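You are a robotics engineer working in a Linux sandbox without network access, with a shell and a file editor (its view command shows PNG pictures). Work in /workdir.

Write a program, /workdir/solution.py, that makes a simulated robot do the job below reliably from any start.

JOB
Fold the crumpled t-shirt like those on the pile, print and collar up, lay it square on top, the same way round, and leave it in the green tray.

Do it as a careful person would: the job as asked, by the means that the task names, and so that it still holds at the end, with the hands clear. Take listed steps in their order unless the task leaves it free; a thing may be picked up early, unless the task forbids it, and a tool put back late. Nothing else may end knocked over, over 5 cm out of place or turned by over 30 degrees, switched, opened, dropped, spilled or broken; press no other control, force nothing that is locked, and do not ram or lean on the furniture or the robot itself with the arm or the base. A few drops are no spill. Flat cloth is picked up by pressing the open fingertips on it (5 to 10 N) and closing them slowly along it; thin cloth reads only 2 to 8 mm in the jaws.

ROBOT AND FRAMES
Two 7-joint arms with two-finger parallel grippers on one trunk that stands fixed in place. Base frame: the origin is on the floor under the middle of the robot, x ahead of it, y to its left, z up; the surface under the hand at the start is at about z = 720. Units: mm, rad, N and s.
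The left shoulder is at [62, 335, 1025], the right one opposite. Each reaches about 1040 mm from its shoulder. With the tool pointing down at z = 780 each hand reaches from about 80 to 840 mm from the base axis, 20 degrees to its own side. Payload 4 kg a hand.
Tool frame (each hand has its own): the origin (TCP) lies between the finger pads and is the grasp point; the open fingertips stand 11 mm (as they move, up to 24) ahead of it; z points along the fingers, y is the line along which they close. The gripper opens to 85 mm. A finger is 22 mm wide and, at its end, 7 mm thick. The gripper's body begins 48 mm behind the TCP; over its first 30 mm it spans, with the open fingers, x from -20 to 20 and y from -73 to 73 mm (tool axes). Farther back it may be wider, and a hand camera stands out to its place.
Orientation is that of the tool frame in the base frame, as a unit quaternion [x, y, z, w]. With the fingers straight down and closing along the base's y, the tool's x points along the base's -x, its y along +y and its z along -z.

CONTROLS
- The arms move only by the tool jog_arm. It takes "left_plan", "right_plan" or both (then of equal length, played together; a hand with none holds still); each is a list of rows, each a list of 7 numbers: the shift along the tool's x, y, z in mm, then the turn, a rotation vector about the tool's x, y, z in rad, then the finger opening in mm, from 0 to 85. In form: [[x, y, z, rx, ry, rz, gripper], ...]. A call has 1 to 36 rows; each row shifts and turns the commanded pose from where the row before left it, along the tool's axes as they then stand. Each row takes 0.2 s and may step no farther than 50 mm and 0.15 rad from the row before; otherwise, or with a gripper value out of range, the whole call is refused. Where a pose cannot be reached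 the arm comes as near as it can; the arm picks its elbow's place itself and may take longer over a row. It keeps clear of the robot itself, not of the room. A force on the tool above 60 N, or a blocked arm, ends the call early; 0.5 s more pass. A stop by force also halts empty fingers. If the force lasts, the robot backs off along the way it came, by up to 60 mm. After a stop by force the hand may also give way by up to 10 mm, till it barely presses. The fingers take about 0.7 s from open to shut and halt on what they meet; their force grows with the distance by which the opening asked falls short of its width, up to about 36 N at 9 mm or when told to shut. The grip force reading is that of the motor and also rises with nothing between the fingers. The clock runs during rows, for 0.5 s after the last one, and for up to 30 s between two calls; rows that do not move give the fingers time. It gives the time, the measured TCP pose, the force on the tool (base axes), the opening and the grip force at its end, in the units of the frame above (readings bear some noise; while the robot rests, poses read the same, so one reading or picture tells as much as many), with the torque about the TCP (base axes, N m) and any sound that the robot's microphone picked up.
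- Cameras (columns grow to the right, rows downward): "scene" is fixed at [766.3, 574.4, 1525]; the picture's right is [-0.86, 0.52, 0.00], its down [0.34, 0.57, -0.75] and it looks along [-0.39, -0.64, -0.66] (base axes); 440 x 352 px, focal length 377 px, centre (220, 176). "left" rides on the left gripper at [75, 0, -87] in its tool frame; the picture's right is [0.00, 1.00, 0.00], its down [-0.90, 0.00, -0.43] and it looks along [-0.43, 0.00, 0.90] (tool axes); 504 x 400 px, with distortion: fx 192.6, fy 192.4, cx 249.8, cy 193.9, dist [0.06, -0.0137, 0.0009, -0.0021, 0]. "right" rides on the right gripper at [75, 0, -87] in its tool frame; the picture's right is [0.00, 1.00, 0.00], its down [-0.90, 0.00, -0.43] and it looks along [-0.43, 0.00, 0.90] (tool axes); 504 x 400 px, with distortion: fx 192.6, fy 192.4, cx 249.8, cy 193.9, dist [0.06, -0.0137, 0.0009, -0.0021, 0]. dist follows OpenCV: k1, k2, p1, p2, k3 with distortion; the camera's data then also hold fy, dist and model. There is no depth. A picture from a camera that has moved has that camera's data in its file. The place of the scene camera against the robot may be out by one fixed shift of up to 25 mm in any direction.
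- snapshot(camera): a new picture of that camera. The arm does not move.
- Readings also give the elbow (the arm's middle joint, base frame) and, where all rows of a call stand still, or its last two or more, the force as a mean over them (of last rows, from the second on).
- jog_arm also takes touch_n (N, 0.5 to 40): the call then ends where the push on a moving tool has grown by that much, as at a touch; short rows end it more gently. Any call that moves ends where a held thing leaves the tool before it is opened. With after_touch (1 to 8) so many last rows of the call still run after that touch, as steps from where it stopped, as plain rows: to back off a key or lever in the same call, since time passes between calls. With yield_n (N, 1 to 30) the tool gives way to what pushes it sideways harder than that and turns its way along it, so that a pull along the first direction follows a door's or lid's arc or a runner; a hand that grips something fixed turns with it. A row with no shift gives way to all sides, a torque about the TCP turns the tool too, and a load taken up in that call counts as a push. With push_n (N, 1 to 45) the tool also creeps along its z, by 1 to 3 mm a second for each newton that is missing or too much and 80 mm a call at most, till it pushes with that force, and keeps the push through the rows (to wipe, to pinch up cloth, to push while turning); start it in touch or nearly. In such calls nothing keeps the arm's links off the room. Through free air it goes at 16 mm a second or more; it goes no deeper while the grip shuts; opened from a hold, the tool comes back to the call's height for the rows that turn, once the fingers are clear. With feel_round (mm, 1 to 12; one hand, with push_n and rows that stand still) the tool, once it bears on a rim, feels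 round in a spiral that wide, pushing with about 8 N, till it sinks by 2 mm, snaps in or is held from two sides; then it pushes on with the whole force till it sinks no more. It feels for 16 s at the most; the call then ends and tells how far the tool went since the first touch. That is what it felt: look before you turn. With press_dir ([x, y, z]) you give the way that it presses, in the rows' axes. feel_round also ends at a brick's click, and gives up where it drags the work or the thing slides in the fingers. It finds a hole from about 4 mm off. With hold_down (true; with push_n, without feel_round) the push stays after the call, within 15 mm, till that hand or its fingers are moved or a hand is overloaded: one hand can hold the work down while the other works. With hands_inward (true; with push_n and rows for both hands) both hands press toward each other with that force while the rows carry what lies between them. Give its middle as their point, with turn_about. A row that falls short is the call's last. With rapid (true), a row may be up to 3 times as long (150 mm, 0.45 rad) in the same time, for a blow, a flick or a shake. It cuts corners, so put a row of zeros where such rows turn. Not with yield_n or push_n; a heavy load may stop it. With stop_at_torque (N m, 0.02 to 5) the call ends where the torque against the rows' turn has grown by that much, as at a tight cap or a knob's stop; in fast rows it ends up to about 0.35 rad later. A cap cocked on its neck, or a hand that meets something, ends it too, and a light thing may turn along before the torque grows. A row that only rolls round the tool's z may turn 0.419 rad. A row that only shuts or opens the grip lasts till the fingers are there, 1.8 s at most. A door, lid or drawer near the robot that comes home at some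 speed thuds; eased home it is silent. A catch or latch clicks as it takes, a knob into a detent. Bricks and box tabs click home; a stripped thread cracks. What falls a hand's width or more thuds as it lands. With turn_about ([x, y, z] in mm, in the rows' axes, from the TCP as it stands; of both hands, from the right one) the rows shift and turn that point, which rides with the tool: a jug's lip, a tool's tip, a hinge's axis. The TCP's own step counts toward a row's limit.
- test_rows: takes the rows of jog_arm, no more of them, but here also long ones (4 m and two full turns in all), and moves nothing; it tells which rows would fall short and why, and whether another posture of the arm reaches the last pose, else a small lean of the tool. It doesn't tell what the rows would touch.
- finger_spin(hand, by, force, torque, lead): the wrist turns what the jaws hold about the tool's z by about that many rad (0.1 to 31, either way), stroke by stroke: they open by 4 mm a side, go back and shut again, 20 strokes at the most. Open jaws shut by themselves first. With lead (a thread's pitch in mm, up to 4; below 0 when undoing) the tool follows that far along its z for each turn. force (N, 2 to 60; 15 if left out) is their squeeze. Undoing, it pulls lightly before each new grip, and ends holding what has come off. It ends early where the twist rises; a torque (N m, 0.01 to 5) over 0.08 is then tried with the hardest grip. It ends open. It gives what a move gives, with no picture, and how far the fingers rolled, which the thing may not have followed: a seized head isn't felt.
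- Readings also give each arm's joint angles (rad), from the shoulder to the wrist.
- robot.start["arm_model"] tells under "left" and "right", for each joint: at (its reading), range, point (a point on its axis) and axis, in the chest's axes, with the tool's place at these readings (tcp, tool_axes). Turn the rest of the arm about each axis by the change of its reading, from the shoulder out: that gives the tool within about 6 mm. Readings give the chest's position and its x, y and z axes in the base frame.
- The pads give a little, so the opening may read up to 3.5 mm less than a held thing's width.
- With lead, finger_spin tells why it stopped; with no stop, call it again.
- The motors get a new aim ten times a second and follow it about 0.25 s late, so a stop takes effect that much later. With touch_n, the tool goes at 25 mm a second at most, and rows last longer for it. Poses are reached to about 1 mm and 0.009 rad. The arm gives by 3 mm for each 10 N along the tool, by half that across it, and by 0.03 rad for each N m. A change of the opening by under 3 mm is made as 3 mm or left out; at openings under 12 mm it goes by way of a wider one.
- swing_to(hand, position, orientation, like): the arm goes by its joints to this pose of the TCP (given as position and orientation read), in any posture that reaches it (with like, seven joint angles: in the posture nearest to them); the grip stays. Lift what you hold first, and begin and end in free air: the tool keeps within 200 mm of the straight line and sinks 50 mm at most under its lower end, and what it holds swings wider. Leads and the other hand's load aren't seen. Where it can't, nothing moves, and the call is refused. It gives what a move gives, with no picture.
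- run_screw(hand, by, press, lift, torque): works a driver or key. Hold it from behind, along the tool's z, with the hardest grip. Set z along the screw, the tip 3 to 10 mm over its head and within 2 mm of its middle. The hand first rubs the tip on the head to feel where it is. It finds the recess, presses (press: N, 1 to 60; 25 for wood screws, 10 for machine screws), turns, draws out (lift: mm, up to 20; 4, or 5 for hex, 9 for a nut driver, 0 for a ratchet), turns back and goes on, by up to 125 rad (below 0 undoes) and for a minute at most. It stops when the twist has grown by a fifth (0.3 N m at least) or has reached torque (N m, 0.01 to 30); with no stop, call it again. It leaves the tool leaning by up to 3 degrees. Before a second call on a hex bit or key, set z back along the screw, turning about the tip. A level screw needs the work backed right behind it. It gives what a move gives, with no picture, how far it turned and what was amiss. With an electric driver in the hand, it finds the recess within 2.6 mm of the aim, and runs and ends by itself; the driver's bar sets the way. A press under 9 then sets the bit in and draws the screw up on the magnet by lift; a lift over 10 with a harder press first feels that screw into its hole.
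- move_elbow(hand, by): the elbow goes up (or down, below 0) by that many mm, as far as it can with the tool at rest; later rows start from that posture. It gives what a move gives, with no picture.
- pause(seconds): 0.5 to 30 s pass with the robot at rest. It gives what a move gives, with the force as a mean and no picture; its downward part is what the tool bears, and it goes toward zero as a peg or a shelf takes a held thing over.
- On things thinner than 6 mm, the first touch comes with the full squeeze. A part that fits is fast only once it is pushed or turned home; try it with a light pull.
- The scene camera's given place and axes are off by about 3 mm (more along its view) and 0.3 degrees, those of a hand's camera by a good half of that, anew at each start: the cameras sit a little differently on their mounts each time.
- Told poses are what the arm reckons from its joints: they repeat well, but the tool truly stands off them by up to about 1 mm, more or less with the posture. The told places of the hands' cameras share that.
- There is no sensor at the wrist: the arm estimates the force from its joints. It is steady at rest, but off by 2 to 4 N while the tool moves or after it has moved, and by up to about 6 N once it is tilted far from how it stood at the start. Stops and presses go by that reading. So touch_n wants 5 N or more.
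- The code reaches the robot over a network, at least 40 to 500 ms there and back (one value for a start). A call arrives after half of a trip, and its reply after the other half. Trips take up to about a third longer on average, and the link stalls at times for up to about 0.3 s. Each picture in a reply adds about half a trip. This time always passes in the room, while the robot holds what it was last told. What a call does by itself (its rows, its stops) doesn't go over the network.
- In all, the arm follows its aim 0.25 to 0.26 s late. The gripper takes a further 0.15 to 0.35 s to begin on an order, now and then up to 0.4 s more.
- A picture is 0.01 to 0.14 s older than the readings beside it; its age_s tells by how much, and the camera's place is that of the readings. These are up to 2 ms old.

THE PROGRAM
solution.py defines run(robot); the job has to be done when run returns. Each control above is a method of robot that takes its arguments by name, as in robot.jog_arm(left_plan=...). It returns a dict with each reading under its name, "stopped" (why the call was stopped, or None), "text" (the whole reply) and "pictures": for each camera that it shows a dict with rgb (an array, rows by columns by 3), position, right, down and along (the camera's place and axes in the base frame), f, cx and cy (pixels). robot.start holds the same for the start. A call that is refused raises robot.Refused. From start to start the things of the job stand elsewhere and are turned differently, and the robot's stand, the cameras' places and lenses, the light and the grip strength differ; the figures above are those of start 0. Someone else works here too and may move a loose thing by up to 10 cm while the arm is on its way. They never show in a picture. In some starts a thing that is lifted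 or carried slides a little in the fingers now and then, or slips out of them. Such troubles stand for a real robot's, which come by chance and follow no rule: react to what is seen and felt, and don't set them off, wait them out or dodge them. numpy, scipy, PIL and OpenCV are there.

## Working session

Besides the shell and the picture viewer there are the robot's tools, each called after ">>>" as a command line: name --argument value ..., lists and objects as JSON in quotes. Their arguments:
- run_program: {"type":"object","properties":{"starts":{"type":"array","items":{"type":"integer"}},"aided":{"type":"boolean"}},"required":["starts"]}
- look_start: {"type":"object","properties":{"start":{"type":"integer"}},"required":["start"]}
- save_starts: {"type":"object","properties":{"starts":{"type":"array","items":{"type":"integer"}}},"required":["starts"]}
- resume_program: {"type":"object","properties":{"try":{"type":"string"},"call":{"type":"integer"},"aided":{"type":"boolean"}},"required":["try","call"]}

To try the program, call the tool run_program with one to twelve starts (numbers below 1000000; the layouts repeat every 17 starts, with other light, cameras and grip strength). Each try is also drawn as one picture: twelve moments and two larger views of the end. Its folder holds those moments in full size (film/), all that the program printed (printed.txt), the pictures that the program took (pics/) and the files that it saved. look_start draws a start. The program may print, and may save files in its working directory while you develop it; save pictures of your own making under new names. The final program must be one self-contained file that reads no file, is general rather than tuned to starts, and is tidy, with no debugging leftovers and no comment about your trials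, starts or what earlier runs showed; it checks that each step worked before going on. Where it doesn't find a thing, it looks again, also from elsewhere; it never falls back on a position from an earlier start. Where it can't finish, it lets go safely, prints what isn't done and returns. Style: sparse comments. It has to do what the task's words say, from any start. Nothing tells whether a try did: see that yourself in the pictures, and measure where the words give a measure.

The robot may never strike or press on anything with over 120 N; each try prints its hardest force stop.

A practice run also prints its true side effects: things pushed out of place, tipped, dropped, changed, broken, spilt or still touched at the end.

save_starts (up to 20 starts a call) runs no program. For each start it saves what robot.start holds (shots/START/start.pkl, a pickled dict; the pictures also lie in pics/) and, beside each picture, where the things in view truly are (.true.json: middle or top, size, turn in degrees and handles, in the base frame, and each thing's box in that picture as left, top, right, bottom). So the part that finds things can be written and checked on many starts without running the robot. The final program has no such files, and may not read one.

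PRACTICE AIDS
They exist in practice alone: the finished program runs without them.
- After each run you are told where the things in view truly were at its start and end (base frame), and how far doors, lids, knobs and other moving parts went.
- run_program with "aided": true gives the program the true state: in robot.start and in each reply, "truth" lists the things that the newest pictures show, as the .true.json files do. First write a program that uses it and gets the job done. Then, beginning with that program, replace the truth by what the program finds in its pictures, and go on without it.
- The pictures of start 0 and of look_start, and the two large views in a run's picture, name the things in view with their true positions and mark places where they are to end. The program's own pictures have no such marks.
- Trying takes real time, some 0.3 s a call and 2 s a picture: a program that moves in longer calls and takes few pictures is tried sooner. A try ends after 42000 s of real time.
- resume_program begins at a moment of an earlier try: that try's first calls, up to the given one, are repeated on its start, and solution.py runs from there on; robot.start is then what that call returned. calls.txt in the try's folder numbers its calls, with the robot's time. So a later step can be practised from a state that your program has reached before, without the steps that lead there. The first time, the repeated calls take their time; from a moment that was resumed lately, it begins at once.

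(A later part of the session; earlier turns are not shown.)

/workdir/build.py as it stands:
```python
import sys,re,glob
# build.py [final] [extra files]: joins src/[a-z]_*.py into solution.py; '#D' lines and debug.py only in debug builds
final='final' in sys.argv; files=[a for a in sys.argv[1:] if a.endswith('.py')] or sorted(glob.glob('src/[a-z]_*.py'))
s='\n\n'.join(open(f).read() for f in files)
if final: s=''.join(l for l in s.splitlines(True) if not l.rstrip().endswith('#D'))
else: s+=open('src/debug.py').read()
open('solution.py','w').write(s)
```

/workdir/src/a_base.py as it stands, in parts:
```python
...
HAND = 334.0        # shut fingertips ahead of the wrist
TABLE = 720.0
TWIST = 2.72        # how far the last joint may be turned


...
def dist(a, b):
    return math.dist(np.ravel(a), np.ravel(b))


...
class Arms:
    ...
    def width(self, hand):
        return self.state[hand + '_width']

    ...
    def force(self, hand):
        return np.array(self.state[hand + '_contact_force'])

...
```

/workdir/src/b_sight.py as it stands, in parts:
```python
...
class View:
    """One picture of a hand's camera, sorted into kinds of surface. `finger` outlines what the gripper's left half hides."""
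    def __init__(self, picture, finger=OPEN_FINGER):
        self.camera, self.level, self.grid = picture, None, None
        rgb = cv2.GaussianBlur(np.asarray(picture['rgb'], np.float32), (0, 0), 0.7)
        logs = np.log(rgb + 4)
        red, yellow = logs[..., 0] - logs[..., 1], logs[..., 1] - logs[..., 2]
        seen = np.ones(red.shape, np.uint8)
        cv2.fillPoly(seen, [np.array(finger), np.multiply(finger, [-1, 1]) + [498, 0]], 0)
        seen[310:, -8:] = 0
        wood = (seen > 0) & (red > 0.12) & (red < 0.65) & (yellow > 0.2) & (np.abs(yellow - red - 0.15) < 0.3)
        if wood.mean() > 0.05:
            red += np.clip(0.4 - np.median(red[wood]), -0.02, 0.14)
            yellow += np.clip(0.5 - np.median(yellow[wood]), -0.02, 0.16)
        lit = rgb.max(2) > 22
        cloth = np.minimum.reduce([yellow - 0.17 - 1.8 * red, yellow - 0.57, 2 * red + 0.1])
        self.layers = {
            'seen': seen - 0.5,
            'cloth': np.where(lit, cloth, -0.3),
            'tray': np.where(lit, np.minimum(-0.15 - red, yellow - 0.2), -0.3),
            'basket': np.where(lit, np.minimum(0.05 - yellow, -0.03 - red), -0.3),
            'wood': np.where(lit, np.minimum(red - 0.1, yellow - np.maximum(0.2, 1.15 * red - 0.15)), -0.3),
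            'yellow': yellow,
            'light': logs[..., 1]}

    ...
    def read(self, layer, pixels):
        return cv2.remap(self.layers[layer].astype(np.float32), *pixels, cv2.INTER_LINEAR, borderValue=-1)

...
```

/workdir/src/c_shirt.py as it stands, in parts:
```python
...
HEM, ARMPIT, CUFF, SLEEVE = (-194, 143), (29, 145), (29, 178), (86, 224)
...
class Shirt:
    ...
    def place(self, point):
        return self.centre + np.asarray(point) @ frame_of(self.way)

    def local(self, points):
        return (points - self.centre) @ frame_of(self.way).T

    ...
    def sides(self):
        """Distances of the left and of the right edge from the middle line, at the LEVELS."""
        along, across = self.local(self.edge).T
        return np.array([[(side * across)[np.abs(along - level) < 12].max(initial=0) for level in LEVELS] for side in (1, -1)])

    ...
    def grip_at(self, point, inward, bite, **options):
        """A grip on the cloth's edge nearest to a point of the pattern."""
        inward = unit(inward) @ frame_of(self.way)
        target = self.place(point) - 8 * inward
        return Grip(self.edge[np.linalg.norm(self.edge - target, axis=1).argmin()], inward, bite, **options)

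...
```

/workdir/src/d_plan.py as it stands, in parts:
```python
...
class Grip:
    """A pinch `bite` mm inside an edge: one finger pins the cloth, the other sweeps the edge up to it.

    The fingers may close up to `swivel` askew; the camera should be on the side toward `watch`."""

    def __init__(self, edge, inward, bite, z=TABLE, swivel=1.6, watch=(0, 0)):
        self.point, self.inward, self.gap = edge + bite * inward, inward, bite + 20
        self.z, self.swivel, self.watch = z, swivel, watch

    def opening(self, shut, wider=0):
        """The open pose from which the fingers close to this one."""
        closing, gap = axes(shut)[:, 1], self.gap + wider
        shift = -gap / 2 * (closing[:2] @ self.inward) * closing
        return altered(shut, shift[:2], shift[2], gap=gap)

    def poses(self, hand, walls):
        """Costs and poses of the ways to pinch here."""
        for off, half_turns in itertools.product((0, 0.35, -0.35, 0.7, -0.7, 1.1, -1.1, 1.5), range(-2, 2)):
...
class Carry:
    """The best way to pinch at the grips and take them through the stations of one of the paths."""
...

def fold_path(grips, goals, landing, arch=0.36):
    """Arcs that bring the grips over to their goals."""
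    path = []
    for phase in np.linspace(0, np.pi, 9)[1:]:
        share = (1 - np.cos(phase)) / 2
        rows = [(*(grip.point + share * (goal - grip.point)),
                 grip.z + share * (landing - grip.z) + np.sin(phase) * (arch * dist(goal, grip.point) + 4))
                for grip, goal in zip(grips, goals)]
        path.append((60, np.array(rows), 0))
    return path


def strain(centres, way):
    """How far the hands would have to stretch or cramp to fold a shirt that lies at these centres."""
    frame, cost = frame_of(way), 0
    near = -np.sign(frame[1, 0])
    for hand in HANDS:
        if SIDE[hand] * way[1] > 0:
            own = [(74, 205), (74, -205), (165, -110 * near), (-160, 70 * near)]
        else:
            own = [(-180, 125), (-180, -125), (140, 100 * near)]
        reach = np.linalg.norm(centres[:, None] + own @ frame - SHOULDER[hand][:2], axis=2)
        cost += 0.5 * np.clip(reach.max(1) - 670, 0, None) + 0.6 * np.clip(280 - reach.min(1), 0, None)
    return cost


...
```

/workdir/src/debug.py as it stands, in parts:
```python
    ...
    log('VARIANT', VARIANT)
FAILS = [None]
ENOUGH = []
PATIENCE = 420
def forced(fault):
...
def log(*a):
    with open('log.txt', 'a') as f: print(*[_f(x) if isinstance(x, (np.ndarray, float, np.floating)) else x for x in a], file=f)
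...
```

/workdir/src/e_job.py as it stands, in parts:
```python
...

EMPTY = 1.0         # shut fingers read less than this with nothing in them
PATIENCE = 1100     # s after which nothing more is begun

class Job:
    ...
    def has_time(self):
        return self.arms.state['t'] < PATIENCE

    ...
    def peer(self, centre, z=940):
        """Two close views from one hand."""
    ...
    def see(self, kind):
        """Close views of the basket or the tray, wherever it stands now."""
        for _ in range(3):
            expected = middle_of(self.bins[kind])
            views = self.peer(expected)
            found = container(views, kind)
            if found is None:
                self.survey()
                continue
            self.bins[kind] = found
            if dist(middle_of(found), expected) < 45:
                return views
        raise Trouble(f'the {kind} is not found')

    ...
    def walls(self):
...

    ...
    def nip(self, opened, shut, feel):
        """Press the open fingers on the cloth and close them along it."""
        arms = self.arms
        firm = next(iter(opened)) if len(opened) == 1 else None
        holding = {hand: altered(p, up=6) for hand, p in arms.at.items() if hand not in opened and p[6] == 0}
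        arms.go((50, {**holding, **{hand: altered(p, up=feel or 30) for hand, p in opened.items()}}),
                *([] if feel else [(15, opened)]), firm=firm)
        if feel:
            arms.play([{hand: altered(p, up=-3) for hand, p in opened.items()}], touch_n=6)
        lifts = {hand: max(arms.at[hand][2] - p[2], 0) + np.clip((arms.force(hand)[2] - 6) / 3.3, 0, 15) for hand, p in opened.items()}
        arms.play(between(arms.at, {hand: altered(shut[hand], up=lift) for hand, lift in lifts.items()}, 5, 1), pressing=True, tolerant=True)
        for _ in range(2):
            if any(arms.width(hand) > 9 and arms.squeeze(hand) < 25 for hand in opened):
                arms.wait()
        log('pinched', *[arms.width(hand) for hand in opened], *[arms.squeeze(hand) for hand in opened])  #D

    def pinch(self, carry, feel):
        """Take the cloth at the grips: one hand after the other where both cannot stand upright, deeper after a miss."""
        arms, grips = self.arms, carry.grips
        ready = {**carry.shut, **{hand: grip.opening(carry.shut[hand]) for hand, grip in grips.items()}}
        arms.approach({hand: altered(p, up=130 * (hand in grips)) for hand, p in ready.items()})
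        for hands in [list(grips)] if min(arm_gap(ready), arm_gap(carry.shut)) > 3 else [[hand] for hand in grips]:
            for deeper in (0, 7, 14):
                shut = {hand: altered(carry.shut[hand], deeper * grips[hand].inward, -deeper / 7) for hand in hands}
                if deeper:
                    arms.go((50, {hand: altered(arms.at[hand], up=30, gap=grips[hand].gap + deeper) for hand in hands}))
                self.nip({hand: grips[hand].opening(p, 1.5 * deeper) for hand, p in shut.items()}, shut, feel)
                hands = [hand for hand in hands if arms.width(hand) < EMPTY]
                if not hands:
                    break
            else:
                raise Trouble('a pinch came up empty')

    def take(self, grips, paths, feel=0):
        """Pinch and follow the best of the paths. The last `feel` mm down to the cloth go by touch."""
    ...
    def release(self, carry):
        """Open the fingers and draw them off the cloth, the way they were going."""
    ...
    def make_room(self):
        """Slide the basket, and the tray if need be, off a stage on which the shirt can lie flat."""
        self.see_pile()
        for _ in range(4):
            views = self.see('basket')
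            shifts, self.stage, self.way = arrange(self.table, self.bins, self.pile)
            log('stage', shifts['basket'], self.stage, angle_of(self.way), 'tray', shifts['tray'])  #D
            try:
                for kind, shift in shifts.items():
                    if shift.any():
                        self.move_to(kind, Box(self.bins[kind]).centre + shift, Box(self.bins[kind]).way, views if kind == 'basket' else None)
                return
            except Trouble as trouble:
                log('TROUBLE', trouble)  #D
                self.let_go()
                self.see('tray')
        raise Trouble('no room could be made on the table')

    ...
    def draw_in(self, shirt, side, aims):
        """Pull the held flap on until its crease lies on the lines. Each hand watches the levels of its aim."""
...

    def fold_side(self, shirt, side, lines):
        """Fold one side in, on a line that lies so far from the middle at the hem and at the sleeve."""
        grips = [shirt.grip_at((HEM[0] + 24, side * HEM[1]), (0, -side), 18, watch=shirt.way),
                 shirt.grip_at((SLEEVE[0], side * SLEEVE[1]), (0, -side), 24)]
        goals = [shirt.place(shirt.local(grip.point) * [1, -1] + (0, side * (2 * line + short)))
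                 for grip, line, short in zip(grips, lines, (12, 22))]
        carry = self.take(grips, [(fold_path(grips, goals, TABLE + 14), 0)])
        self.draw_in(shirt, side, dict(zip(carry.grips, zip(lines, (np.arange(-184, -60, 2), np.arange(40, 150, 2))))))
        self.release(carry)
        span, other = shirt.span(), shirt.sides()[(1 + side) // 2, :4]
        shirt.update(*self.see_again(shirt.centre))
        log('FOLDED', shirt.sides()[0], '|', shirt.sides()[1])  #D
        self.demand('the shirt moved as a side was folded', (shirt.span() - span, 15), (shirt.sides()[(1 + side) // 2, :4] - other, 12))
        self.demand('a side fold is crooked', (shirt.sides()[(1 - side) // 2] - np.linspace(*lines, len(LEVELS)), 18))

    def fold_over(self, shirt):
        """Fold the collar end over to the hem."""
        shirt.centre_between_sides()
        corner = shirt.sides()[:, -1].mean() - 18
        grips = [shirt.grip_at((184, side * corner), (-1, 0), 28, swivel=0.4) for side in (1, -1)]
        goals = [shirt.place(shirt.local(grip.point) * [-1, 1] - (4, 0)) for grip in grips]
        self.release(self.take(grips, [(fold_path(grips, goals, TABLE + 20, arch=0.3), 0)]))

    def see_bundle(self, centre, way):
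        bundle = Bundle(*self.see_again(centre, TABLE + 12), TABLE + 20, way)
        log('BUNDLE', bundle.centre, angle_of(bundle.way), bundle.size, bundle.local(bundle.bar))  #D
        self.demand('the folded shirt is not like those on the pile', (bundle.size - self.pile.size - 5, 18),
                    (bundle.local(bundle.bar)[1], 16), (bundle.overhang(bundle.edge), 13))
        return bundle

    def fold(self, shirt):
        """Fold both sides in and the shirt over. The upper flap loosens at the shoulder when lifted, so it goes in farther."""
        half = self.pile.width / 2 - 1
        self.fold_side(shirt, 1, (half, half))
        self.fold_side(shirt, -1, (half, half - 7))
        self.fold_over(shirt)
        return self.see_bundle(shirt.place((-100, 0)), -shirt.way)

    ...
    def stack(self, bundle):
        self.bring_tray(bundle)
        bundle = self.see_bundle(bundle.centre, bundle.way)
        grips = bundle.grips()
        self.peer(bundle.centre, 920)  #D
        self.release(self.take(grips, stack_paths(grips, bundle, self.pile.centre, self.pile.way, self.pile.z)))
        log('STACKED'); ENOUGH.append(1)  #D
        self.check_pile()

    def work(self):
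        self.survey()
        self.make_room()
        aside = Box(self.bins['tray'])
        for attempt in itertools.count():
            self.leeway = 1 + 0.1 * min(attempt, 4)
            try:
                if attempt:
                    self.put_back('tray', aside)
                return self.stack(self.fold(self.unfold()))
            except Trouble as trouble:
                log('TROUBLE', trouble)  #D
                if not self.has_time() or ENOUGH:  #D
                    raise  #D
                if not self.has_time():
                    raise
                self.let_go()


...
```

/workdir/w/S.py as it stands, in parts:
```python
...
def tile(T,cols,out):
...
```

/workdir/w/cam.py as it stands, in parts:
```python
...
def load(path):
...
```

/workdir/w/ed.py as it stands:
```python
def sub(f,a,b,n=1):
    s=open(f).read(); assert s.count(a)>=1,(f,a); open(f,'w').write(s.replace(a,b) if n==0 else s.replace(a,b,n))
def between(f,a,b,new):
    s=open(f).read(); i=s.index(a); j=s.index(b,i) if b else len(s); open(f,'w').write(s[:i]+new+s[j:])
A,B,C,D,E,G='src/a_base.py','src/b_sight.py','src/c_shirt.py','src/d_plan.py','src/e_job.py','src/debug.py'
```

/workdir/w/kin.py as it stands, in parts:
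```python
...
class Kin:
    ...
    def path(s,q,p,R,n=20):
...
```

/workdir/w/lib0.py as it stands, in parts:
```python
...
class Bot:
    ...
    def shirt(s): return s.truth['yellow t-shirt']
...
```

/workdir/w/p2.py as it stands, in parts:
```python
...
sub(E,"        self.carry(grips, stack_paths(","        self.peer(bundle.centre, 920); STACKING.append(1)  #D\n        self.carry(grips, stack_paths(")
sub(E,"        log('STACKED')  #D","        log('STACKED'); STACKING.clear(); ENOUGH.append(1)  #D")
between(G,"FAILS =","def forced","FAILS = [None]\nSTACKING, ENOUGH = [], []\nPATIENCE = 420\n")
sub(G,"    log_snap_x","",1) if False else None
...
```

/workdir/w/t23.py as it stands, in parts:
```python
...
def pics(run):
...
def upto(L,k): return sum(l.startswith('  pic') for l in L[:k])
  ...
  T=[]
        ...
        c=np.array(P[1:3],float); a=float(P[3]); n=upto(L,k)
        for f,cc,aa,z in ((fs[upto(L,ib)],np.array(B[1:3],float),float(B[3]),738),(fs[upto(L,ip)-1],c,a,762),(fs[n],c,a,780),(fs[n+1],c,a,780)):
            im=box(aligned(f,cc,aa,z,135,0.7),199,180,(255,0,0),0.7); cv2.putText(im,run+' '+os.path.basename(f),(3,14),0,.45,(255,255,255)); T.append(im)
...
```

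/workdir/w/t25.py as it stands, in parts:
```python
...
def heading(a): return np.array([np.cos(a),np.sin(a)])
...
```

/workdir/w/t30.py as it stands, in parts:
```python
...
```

```bash
cd /workdir && mkdir -p old/v6 && cat > w/e40.py <<'E'
exec(open('w/ed.py').read())
sub(B,"""        cloth = np.minimum.reduce([yellow - 0.17 - 1.8 * red, yellow - 0.57, 2 * red + 0.1])
""","""        glare = np.clip((rgb[..., 1] - 190) / 50, 0, 1)     # overexposed yellow turns pale
        cloth = np.minimum.reduce([yellow - 0.17 - 1.8 * red, yellow - 0.57 + 0.22 * glare, 2 * red + 0.1])
""")
E
python3 w/t30.py w/o1.png 013_start132:-1 013_start135:0 013_start133:-1 013_start125:-1; python3 w/e40.py; python3 build.py; python3 w/t30.py w/o2.png 013_start132:-1 013_start135:0 013_start133:-1 013_start125:-1; cat w/seq.py | head -40
```

```text
013_start132:-1 [182.55926601 162.6025429 ] 764.0
013_start135:0 [183.35357152 173.80221672] 758.0
013_start133:-1 [182.88388105 170.54186696] 764.0
013_start125:-1 [184.67634714 169.62484798] 762.0
013_start132:-1 [183.70812586 167.34035138] 764.0
013_start135:0 [183.48430721 173.9668308 ] 758.0
013_start133:-1 [183.51402776 170.54164354] 764.0
013_start125:-1 [184.80664283 169.62485853] 762.0
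# seq.py out cols scale run... : ortho maps of every two-hand look on the cloth
import sys; sys.path.insert(0,'/workdir/w')
from S import *
import re
def looks(run):
    fs=sorted(glob.glob(f'/workdir/runs/{run}/pics/*.png')); out=[]
    for a,b in zip(fs,fs[1:]):
        if a.endswith('left.png') and b.endswith('right.png') and int(os.path.basename(b)[:3])==int(os.path.basename(a)[:3])+1 and int(os.path.basename(a)[:3])>5: out.append((a[:-4],b[:-4]))
    return out
def stage(run):
    for l in open(f'/workdir/runs/{run}/log.txt'):
        if l.startswith('stage'): return np.array([float(x) for x in l.split()[3:5]])
if __name__=='__main__':
    out,cols,scale=sys.argv[1],int(sys.argv[2]),float(sys.argv[3]); T=[]
    for run in sys.argv[4:]:
        sel=None
        if ':' in run: run,sel=run.split(':'); sel=[int(x) for x in sel.split(',')]
        c=stage(run); L=looks(run)
        for k,(a,b) in enumerate(L):
            if sel is not None and k not in sel and k-len(L) not in sel: continue
            m=rgbmap(load(a),724).astype(float); n=rgbmap(load(b),724).astype(float)
            w=np.clip(0.5+(GRID[...,1]-c[1])/60,0,1)[...,None]
            T.append(crop((m*w+n*(1-w)).astype('u1'),c,270,270,scale,f'{run[4:]} #{k}'))
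    tile(T,cols,out)
```

```bash
cd /workdir && grep -E '^pile' runs/013_start135/log.txt; python3 w/t30.py w/o2.png 013_start132:-1 013_start135:0 013_start135:1 013_start125:-1
```

```text
pile 612 -461 1.21 183 174 758 10 -0.35
pile 612 -461 1.22 184 173 760 9 -0.32
pile 406 -208 1.59 182 156 758 9 6.70
013_start132:-1 [183.70812586 167.34035138] 764.0
013_start135:0 [183.48430721 173.9668308 ] 758.0
013_start135:1 [183.61958748 173.4848706 ] 760.0
013_start125:-1 [184.80664283 169.62485853] 762.0
```

View /workdir/w/o2.png

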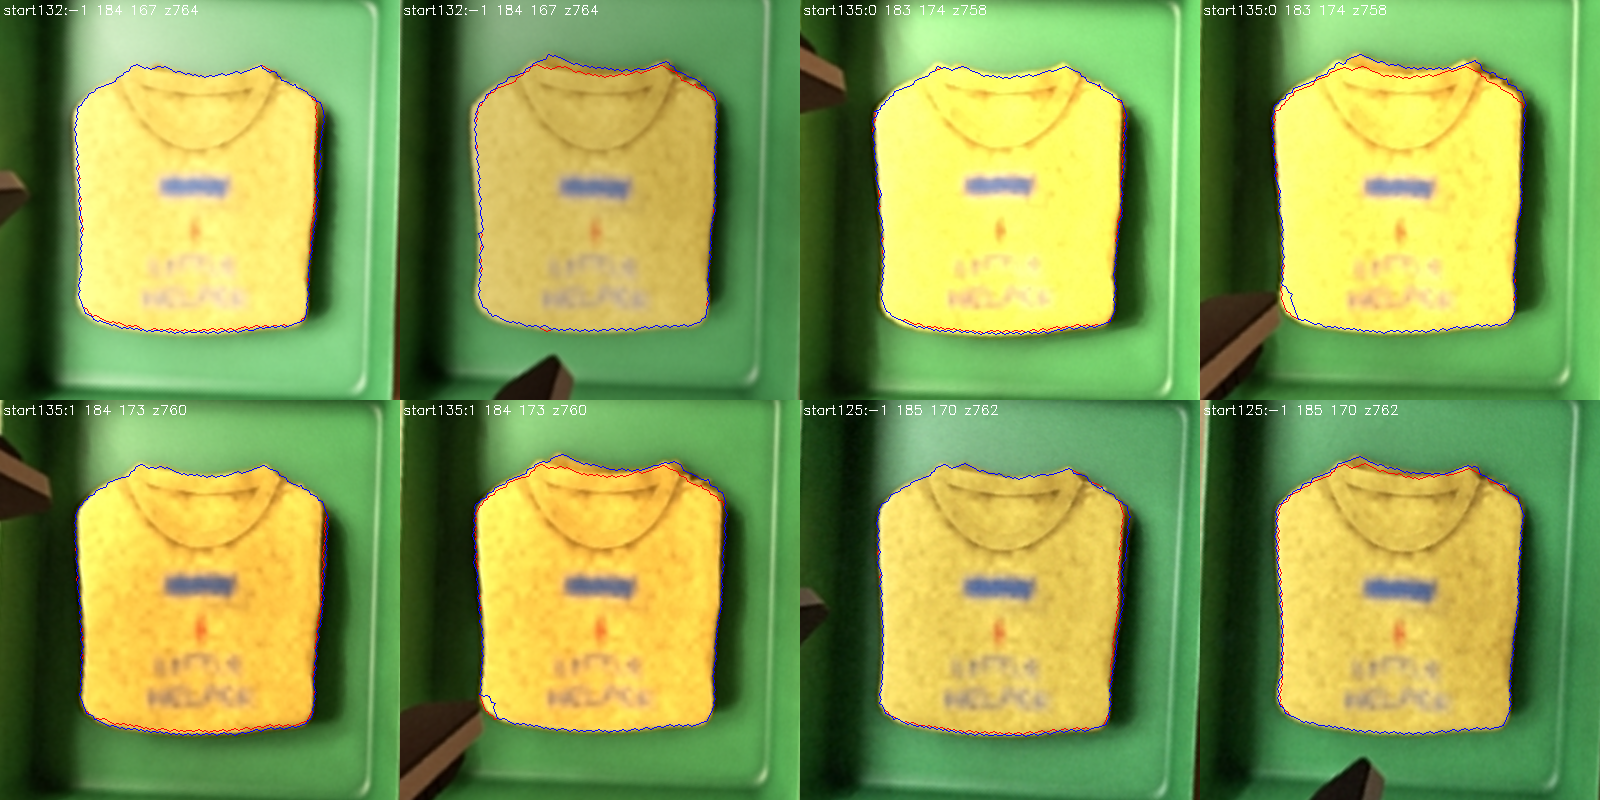

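```bash
cd /workdir && cat > w/t36.py <<'E'
# regression of the cloth mask: pixels that are cloth now and were not under the v6 rule, away from v6 cloth
import sys; sys.path.insert(0,'/workdir/w')
from t23 import *
from multiprocessing import Pool
def one(f):
    try: p=load(f[:-4])
    except Exception: return None
    if 'scene' in f or 'dist' not in p: return None
    v=View(p); new=(v.layers['cloth']>0)&(v.layers['seen']>0); old=new&(v.layers['yellow']>0.57)
    far=cv2.distanceTransform((~old).astype('u1'),cv2.DIST_L2,3)>4
    add=cv2.morphologyEx((new&far).astype('u1'),cv2.MORPH_OPEN,np.ones((3,3)))
    return int(add.sum()),f
if __name__=='__main__':
    fs=[f for r in sys.argv[1:] for f in sorted(glob.glob(r+'/pics/*.png')) if 'scene' not in f]
    R=sorted([r for r in Pool(4).map(one,fs,32) if r],reverse=True); print(len(R),sum(r[0]>0 for r in R))
    T=[]
    for n,f in R[:12]:
        p=load(f[:-4]); v=View(p); im=np.array(p['rgb']).copy(); new=(v.layers['cloth']>0)&(v.layers['seen']>0); old=new&(v.layers['yellow']>0.57)
        im[new&~old]=(255,0,255); cv2.putText(im,'%d %s'%(n,f[5:]),(3,14),0,.45,(255,255,255)); T.append(im)
    tile(T,4,'w/o1.png')
E
nproc; time python3 w/t36.py runs/012_* runs/013_*; python3 w/t30.py w/o2.png 013_start135:2
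```

```text
2
1432 89
013_start135:2 [182.97784537 168.87993009] 758.0
real	0m19.477s
user	0m37.173s
sys	0m0.512s
```

View /workdir/w/o1.png

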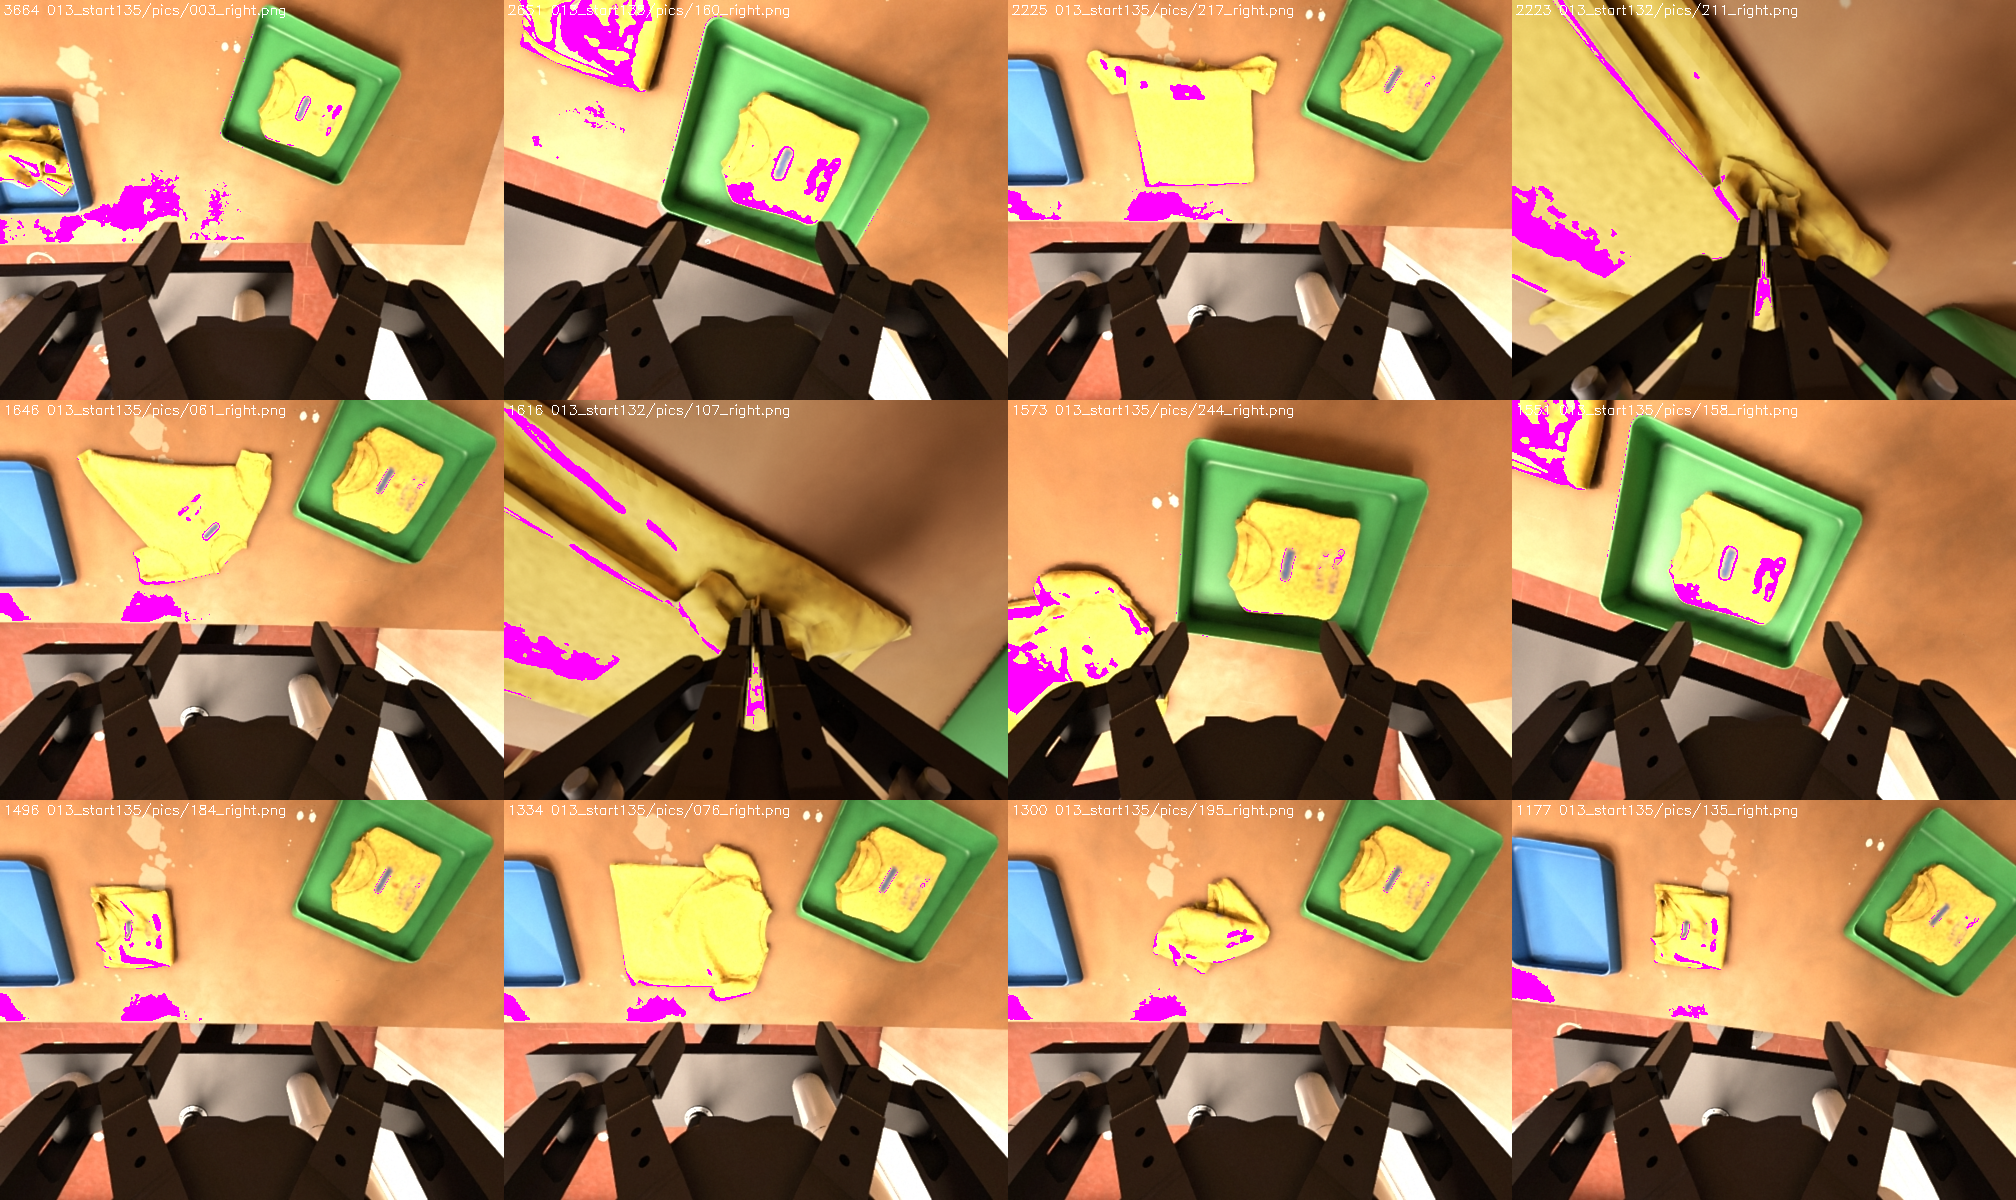

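```bash
cd /workdir && cat > w/t37.py <<'E'
import sys; sys.path.insert(0,'/workdir/w')
from t23 import *
def show(f,box,name):
    p=load('/workdir/runs/'+f); v=View(p); x0,y0,x1,y1=box; rgb=np.array(p['rgb']).astype(float)
    new=(v.layers['cloth']>0)&(v.layers['yellow']<=0.57); m=np.zeros_like(new); m[y0:y1,x0:x1]=1; m&=new
    lg=np.log(rgb+4); off=np.median(v.layers['yellow']-(lg[...,1]-lg[...,2]))
    print(name,f,m.sum(),'off %.2f'%off,'rgb',*[np.percentile(rgb[m][:,i],(5,50,95)).round() for i in range(3)],'yel',np.percentile(v.layers['yellow'][m],(5,50,95)).round(2),'cloth',np.percentile(v.layers['cloth'][m],(5,50,95)).round(2))
show('013_start135/pics/003_right',(90,170,240,245),'table')
show('013_start135/pics/217_right',(110,190,220,225),'table')
show('013_start132/pics/160_right',(20,100,130,150),'table')
show('013_start132/pics/160_right',(20,0,150,85),'cloth')
show('013_start132/pics/160_right',(220,170,280,215),'cloth')
show('013_start135/pics/244_right',(0,260,40,300),'cloth')
show('013_start135/pics/217_right',(160,80,200,100),'cloth')
show('013_start132/pics/211_right',(0,200,100,270),'cloth')
show('013_start132/pics/107_right',(0,220,100,270),'cloth')
L,fs=pics('013_start135'); k=[j for j,l in enumerate(L) if l.startswith('pile ')][2]; n=upto(L,k)
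for f in fs[n-2:n]: show(f[14:-4],(170,80,340,260),'pile')
L,fs=pics('013_start132'); k=[j for j,l in enumerate(L) if l.startswith('pile ')][-1]; n=upto(L,k)
for f in fs[n-2:n]: show(f[14:-4],(170,80,340,260),'pile')
E
python3 w/t37.py
```

```text
table 013_start135/pics/003_right 3417 off 0.02 rgb [253. 255. 255.] [233. 239. 252.] [160. 168. 179.] yel [0.35 0.37 0.39] cloth [0.   0.01 0.03]
table 013_start135/pics/217_right 1744 off 0.03 rgb [253. 255. 255.] [232. 241. 252.] [160. 169. 180.] yel [0.35 0.38 0.4 ] cloth [0.   0.02 0.04]Traceback (most recent call last):
  File "/workdir/w/t37.py", line 10, in <module>
    show('013_start132/pics/160_right',(20,100,130,150),'table')
    ~~~~^^^^^^^^^^^^^^^^^^^^^^^^^^^^^^^^^^^^^^^^^^^^^^^^^^^^^^^^
  File "/workdir/w/t37.py", line 4, in show
    p=load('/workdir/runs/'+f); v=View(p); x0,y0,x1,y1=box; rgb=np.array(p['rgb']).astype(float)
  File "/workdir/w/cam.py", line 3, in load
    p=json.load(open(path+'.json')); p['rgb']=cv2.imread(path+'.png')[:,:,::-1].copy(); return p
                ~~~~^^^^^^^^^^^^^^
FileNotFoundError: [Errno 2] No such file or directory: '/workdir/runs/013_start132/pics/160_right.json'
```

```bash
cd /workdir && sed -i 's#013_start132/pics/160_right#013_start135/pics/160_right#' w/t37.py && python3 w/t37.py
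```

```text
table 013_start135/pics/003_right 3417 off 0.02 rgb [253. 255. 255.] [233. 239. 252.] [160. 168. 179.] yel [0.35 0.37 0.39] cloth [0.   0.01 0.03]
table 013_start135/pics/217_right 1744 off 0.03 rgb [253. 255. 255.] [232. 241. 252.] [160. 169. 180.] yel [0.35 0.38 0.4 ] cloth [0.   0.02 0.04]
table 013_start135/pics/160_right 278 off -0.02 rgb [253. 255. 255.] [237. 241. 247.] [160. 165. 169.] yel [0.35 0.35 0.37] cloth [0.   0.   0.01]
cloth 013_start135/pics/160_right 4602 off -0.02 rgb [253. 255. 255.] [243. 255. 255.] [140. 152. 171.] yel [0.37 0.48 0.56] cloth [0.02 0.06 0.09]
cloth 013_start135/pics/160_right 749 off -0.02 rgb [253. 255. 255.] [253. 255. 255.] [140. 146. 159.] yel [0.46 0.52 0.56] cloth [0.03 0.06 0.06]
cloth 013_start135/pics/244_right 1475 off 0.00 rgb [253. 255. 255.] [253. 255. 255.] [145. 157. 166.] yel [0.43 0.48 0.56] cloth [0.07 0.07 0.07]
cloth 013_start135/pics/217_right 414 off 0.03 rgb [253. 255. 255.] [250. 255. 255.] [149. 159. 176.] yel [0.4  0.49 0.56] cloth [0.05 0.14 0.15]
cloth 013_start132/pics/211_right 3396 off 0.03 rgb [244. 249. 253.] [218. 223. 228.] [126. 132. 140.] yel [0.51 0.54 0.57] cloth [0.1  0.11 0.14]
cloth 013_start132/pics/107_right 2269 off 0.05 rgb [236. 240. 244.] [210. 215. 220.] [124. 128. 135.] yel [0.53 0.55 0.57] cloth [0.08 0.09 0.1 ]
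pile 013_start135/pics/158_right 1456 off -0.02 rgb [252. 255. 255.] [242. 255. 255.] [140. 148. 167.] yel [0.39 0.51 0.56] cloth [0.02 0.06 0.11]
pile 013_start135/pics/160_right 1895 off -0.02 rgb [251. 255. 255.] [242. 255. 255.] [140. 148. 164.] yel [0.39 0.51 0.56] cloth [0.02 0.06 0.08]
pile 013_start132/pics/271_right 961 off 0.06 rgb [241. 255. 255.] [220. 235. 255.] [138. 152. 166.] yel [0.42 0.5  0.56] cloth [0.01 0.11 0.19]
pile 013_start132/pics/273_right 85 off 0.06 rgb [212. 221. 226.] [195. 204. 208.] [116. 123. 128.] yel [0.54 0.56 0.57] cloth [0.   0.03 0.05]
```

```bash
cd /workdir && cat > w/e41.py <<'E'
exec(open('w/ed.py').read())
sub(B,"(rgb[..., 1] - 190) / 50","(rgb[..., 1] - 180) / 50")
sub(B,"0.22 * glare","0.12 * glare")
E
python3 w/e41.py; python3 build.py; python3 w/t36.py runs/012_* runs/013_*; python3 w/t30.py w/o2.png 013_start135:2 013_start132:-1
```

```text
1432 71
013_start135:2 [182.50102135 167.7570155 ] 758.0
013_start132:-1 [183.30600073 166.81964929] 764.0
```

View /workdir/w/o1.png

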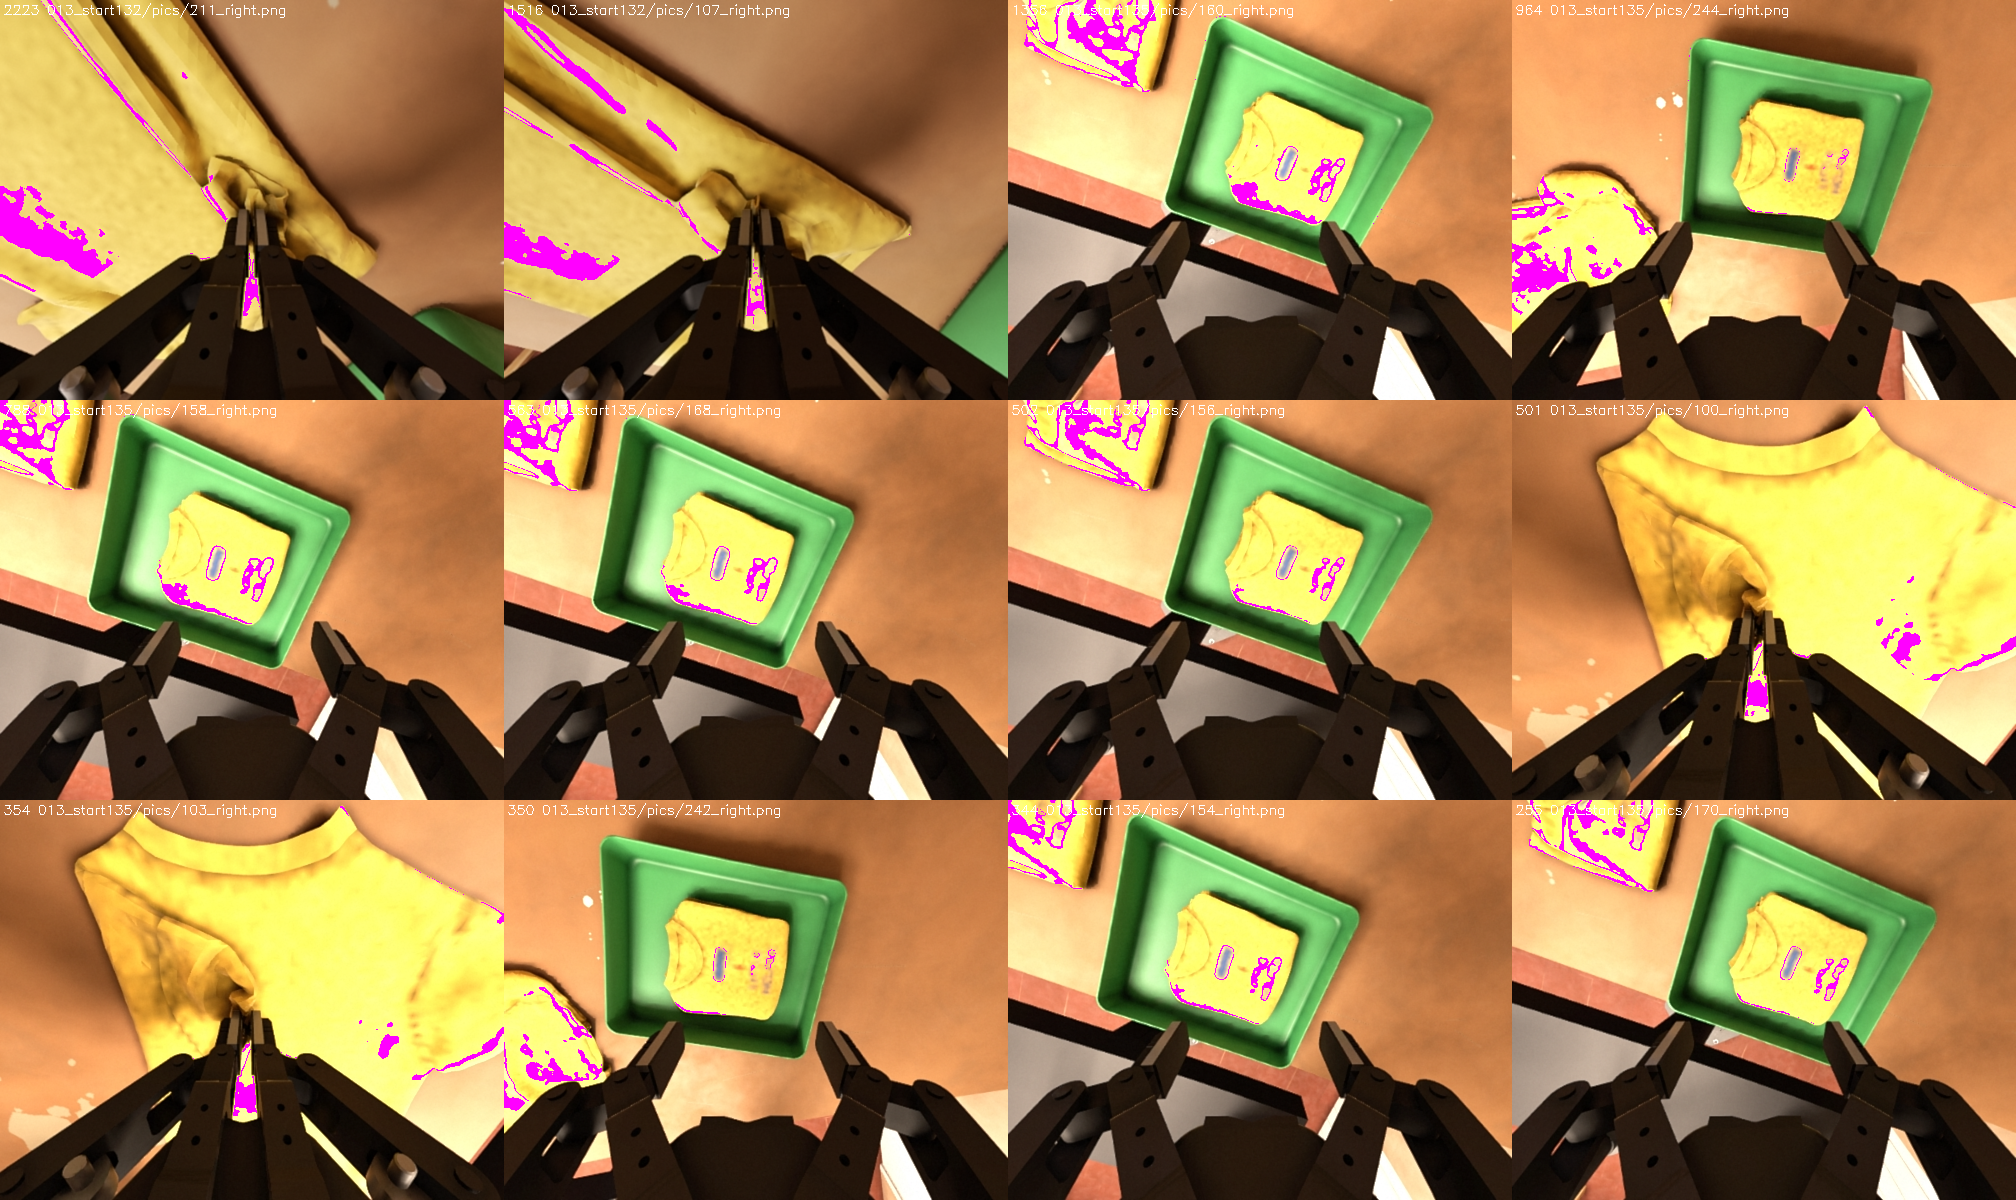

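```bash
cd /workdir && cat > w/e42.py <<'E'
exec(open('w/ed.py').read())
# per-grip landing
between(D,"def fold_path(","def strain(",'''def fold_path(grips, goals, heights, arch=0.36):
    """Arcs that bring the grips over to their goals, to end at these heights above the table."""
    path = []
    for phase in np.linspace(0, np.pi, 9)[1:]:
        share = (1 - np.cos(phase)) / 2
        rows = [(*(grip.point + share * (goal - grip.point)),
                 TABLE + share * height + np.sin(phase) * (arch * dist(goal, grip.point) + 4))
                for grip, goal, height in zip(grips, goals, heights)]
        path.append((60, np.array(rows), 0))
    return [(path, 0)]


''')
sub(D,'''    The fingers may close up to `swivel` askew; the camera should be on the side toward `watch`."""

    def __init__(self, edge, inward, bite, z=TABLE, swivel=1.6, watch=(0, 0)):
        self.point, self.inward, self.gap = edge + bite * inward, inward, bite + 20
        self.z, self.swivel, self.watch = z, swivel, watch
''','''    The fingers may close up to `swivel` askew; the camera should be on the side toward `watch`.
    A pinch that reads less than `least` has missed."""

    def __init__(self, edge, inward, bite, z=TABLE, swivel=1.6, watch=(0, 0), least=EMPTY):
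        self.point, self.inward, self.gap = edge + bite * inward, inward, bite + 20
        self.z, self.swivel, self.watch, self.least = z, swivel, watch, least
''')
sub(E,"EMPTY = 1.0         # shut fingers read less than this with nothing in them\n","")
sub(A,"TABLE = 720.0\n","TABLE = 720.0\nEMPTY = 1.0         # shut fingers read less than this with nothing in them\n")
sub(E,"if arms.width(hand) < EMPTY]","if arms.width(hand) < grips[hand].least]")
sub(E,"(arms.force(hand)[2] - 6) / 3.3","(arms.force(hand)[2] - 8) / 3.3")
sub(E,"""        for _ in range(3):
            creases""","""        for _ in range(4):
            creases""")
between(E,"    def fold_side(","        self.draw_in(shirt",'''    def fold_side(self, shirt, side, lines, heights):
        """Fold one side in, on a line that lies so far from the middle at the hem and at the sleeve."""
        grips = [shirt.grip_at((HEM[0] + 24, side * HEM[1]), (0, -side), 18, watch=shirt.way),
                 shirt.grip_at((SLEEVE[0], side * SLEEVE[1]), (0, -side), 24)]

        def arcs(shortfalls):
            return fold_path(grips, [shirt.place(shirt.local(grip.point) * [1, -1] + (0, side * (2 * line + short)))
                                     for grip, line, short in zip(grips, lines, shortfalls)], heights)

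        # The flap is first held short of its goal; a slanted pinch gathers a pleat and has to stop shorter still.
        shortfalls = np.array([14, 26])
        draft = Carry(self.arms.at, grips, arcs(shortfalls), self.walls())
        slants = [abs(heading(draft.shut[hand][3]) @ grip.inward) for hand, grip in draft.grips.items()]
        carry = self.take(grips, arcs(shortfalls + np.minimum(np.multiply(slants, (45, 70)), (25, 60))))
''')
between(E,"        corner = shirt.sides()[:, -1]","    def see_bundle",'''        corner = shirt.sides()[:, -1].mean() - 20
        grips = [shirt.grip_at((184, side * corner), (-1, 0), 31, z=TABLE - 2, swivel=0.4, least=1.5) for side in (1, -1)]
        goals = [shirt.place(shirt.local(grip.point) * [-1, 1] - (4, 0)) for grip in grips]
        self.release(self.take(grips, fold_path(grips, goals, (20, 20), arch=0.3)))

''')
sub(E,"bundle.size - self.pile.size - 5, 18","bundle.size - self.pile.size - 3, 18")
sub(E,"self.fold_side(shirt, 1, (half, half))","self.fold_side(shirt, 1, (half, half), (14, 18))")
sub(E,"self.fold_side(shirt, -1, (half, half - 7))","self.fold_side(shirt, -1, (half, half - 7), (14, 28))")
E
python3 w/e42.py && python3 build.py && cat w/mall.sh && LAX=2.5 bash w/mall.sh 0 2 2>&1 | tail -30
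```

```text
cd /workdir; export OMP_NUM_THREADS=1 OPENBLAS_NUM_THREADS=1
echo ${@:-$(seq 0 16)} | tr ' ' '\n' | xargs -P2 -I{} sh -c 'python3 w/mock.py {} > /tmp/mock{}.txt 2>&1'
for n in ${@:-$(seq 0 16)}; do grep -v 'MOCK short' /tmp/mock$n.txt | tail -4; echo "   short: $(grep -c 'MOCK short' /tmp/mock$n.txt)" $(grep -E '^(VARIANT|arrange|DOCK|stage|MOVE|TROUBLE|SWING)' /tmp/mock/$n/log.txt | cut -c1-50 | sed 's/MOVE //' | tr '\n' ',') ; done
Not done: the shirt is not folded neatly on the pile; the shirt does not lie neatly on the pile.
layout 0 sim 209 real 33 cloth in pile frame [ -96. -107.] [ 95. 105.] gap 62 basket off [ 0. -0.] [ 0. -0.] MB 239
   short: 0 VARIANT {'fail': None},arrange 68 24,stage 70 200 460 0.00 -1.57 tray 0.00 0.00,tip,ends,shoulders,hem,DOCK 400 -200 -0.80,TROUBLE the shirt does not lie neatly on the pile,
Not done: the shirt is not folded neatly on the pile; the shirt does not lie neatly on the pile.
layout 2 sim 194 real 29 cloth in pile frame [-100.  -99.] [109. 107.] gap 96 basket off [-0. -0.] [1. 0.] MB 240
   short: 0 VARIANT {'fail': None},arrange 122 26,stage 210 350 484 -108 -1.75 tray 0.00 0.00,tip,ends,shoulders,DOCK 400 -320 -0.80,TROUBLE the shirt does not lie neatly on the pile,
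```

```bash
cd /workdir && cat > w/e43.py <<'E'
exec(open('w/ed.py').read())
sub(E,"* [-1, 1] - (4, 0))","* [-1, 1] - (12, 0))")
sub(E,"        self.peer(bundle.centre, 920)  #D\n","")
sub(E,"        log('STACKED'); ENOUGH.append(1)  #D\n","        log('STACKED')  #D\n")
sub(E,"""                if not self.has_time() or ENOUGH:  #D
                    raise  #D
""","")
sub(G,"FAILS = [None]\nENOUGH = []\nPATIENCE = 420","FAILS = [None, None, None, 'the shirt does not lie neatly']\nPATIENCE = 620")
sub('w/t23.py',"(fs[upto(L,ib)],","(fs[upto(L,ib)-1],")
E
python3 w/e43.py && python3 build.py && grep -n ENOUGH -r w/mock.py src; LAX=2.5 timeout 500 bash w/mall.sh 1 4 2>&1 | tail -30; rm -rf /tmp/variants; mkdir -p old/v7 && cp src/* old/v7/ 2>/dev/null
```

```text
Not done: the shirt is not folded neatly on the pile; the shirt does not come to lie flat.
layout 1 sim 432 real 68 cloth in pile frame [-66. 224.] [338. 365.] gap 76 basket off [0. 0.] [-0. -0.] MB 242
   short: 0 VARIANT {'fail': None},arrange 50 29,stage 0.00 0.00 460 24 -1.57 tray -70 -260,tip,ends,hem,DOCK 440 -180 -1.25,TROUBLE the shirt does not lie neatly on the pile,pile,tip,ends,shoulders,DOCK 400 -220 -0.40,TROUBLE the shirt does not lie neatly on the pile,pile,SWING right,tip,TROUBLE the shirt does not come to lie flat,
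Not done: the shirt is not folded neatly on the pile; the shirt does not come to lie flat.
layout 4 sim 423 real 69 cloth in pile frame [-274.  273.] [ 57. 500.] gap 88 basket off [-0.  0.] [-0.  0.] MB 214
   short: 0 VARIANT {'fail': 'the shirt does not lie neatly'},arrange 53 27,stage 0.00 110 460 36 -1.57 tray 0.00 0.00,tip,ends,shoulders,ends,tip,ends,tip,tip,ends,tip,ends,shoulders,DOCK 400 -200 -0.40,TROUBLE no print shows on the folded shirt,pile,tip,ends,shoulders,TROUBLE the shirt does not come to lie flat,
```

```bash
cd /workdir && grep -n PATIENCE solution.py w/mock.py; rm -rf /tmp/variants
```

```text
solution.py:962:PATIENCE = 1100     # s after which nothing more is begun
solution.py:973:        return self.arms.state['t'] < PATIENCE
solution.py:1434:PATIENCE = 620
w/mock.py:105:        g={'__name__':'sol'}; exec(compile(open('/workdir/solution.py').read(),'solution.py','exec'),g); g['relief']=relief; g['PATIENCE']=int(os.environ.get('PAT',400))
```

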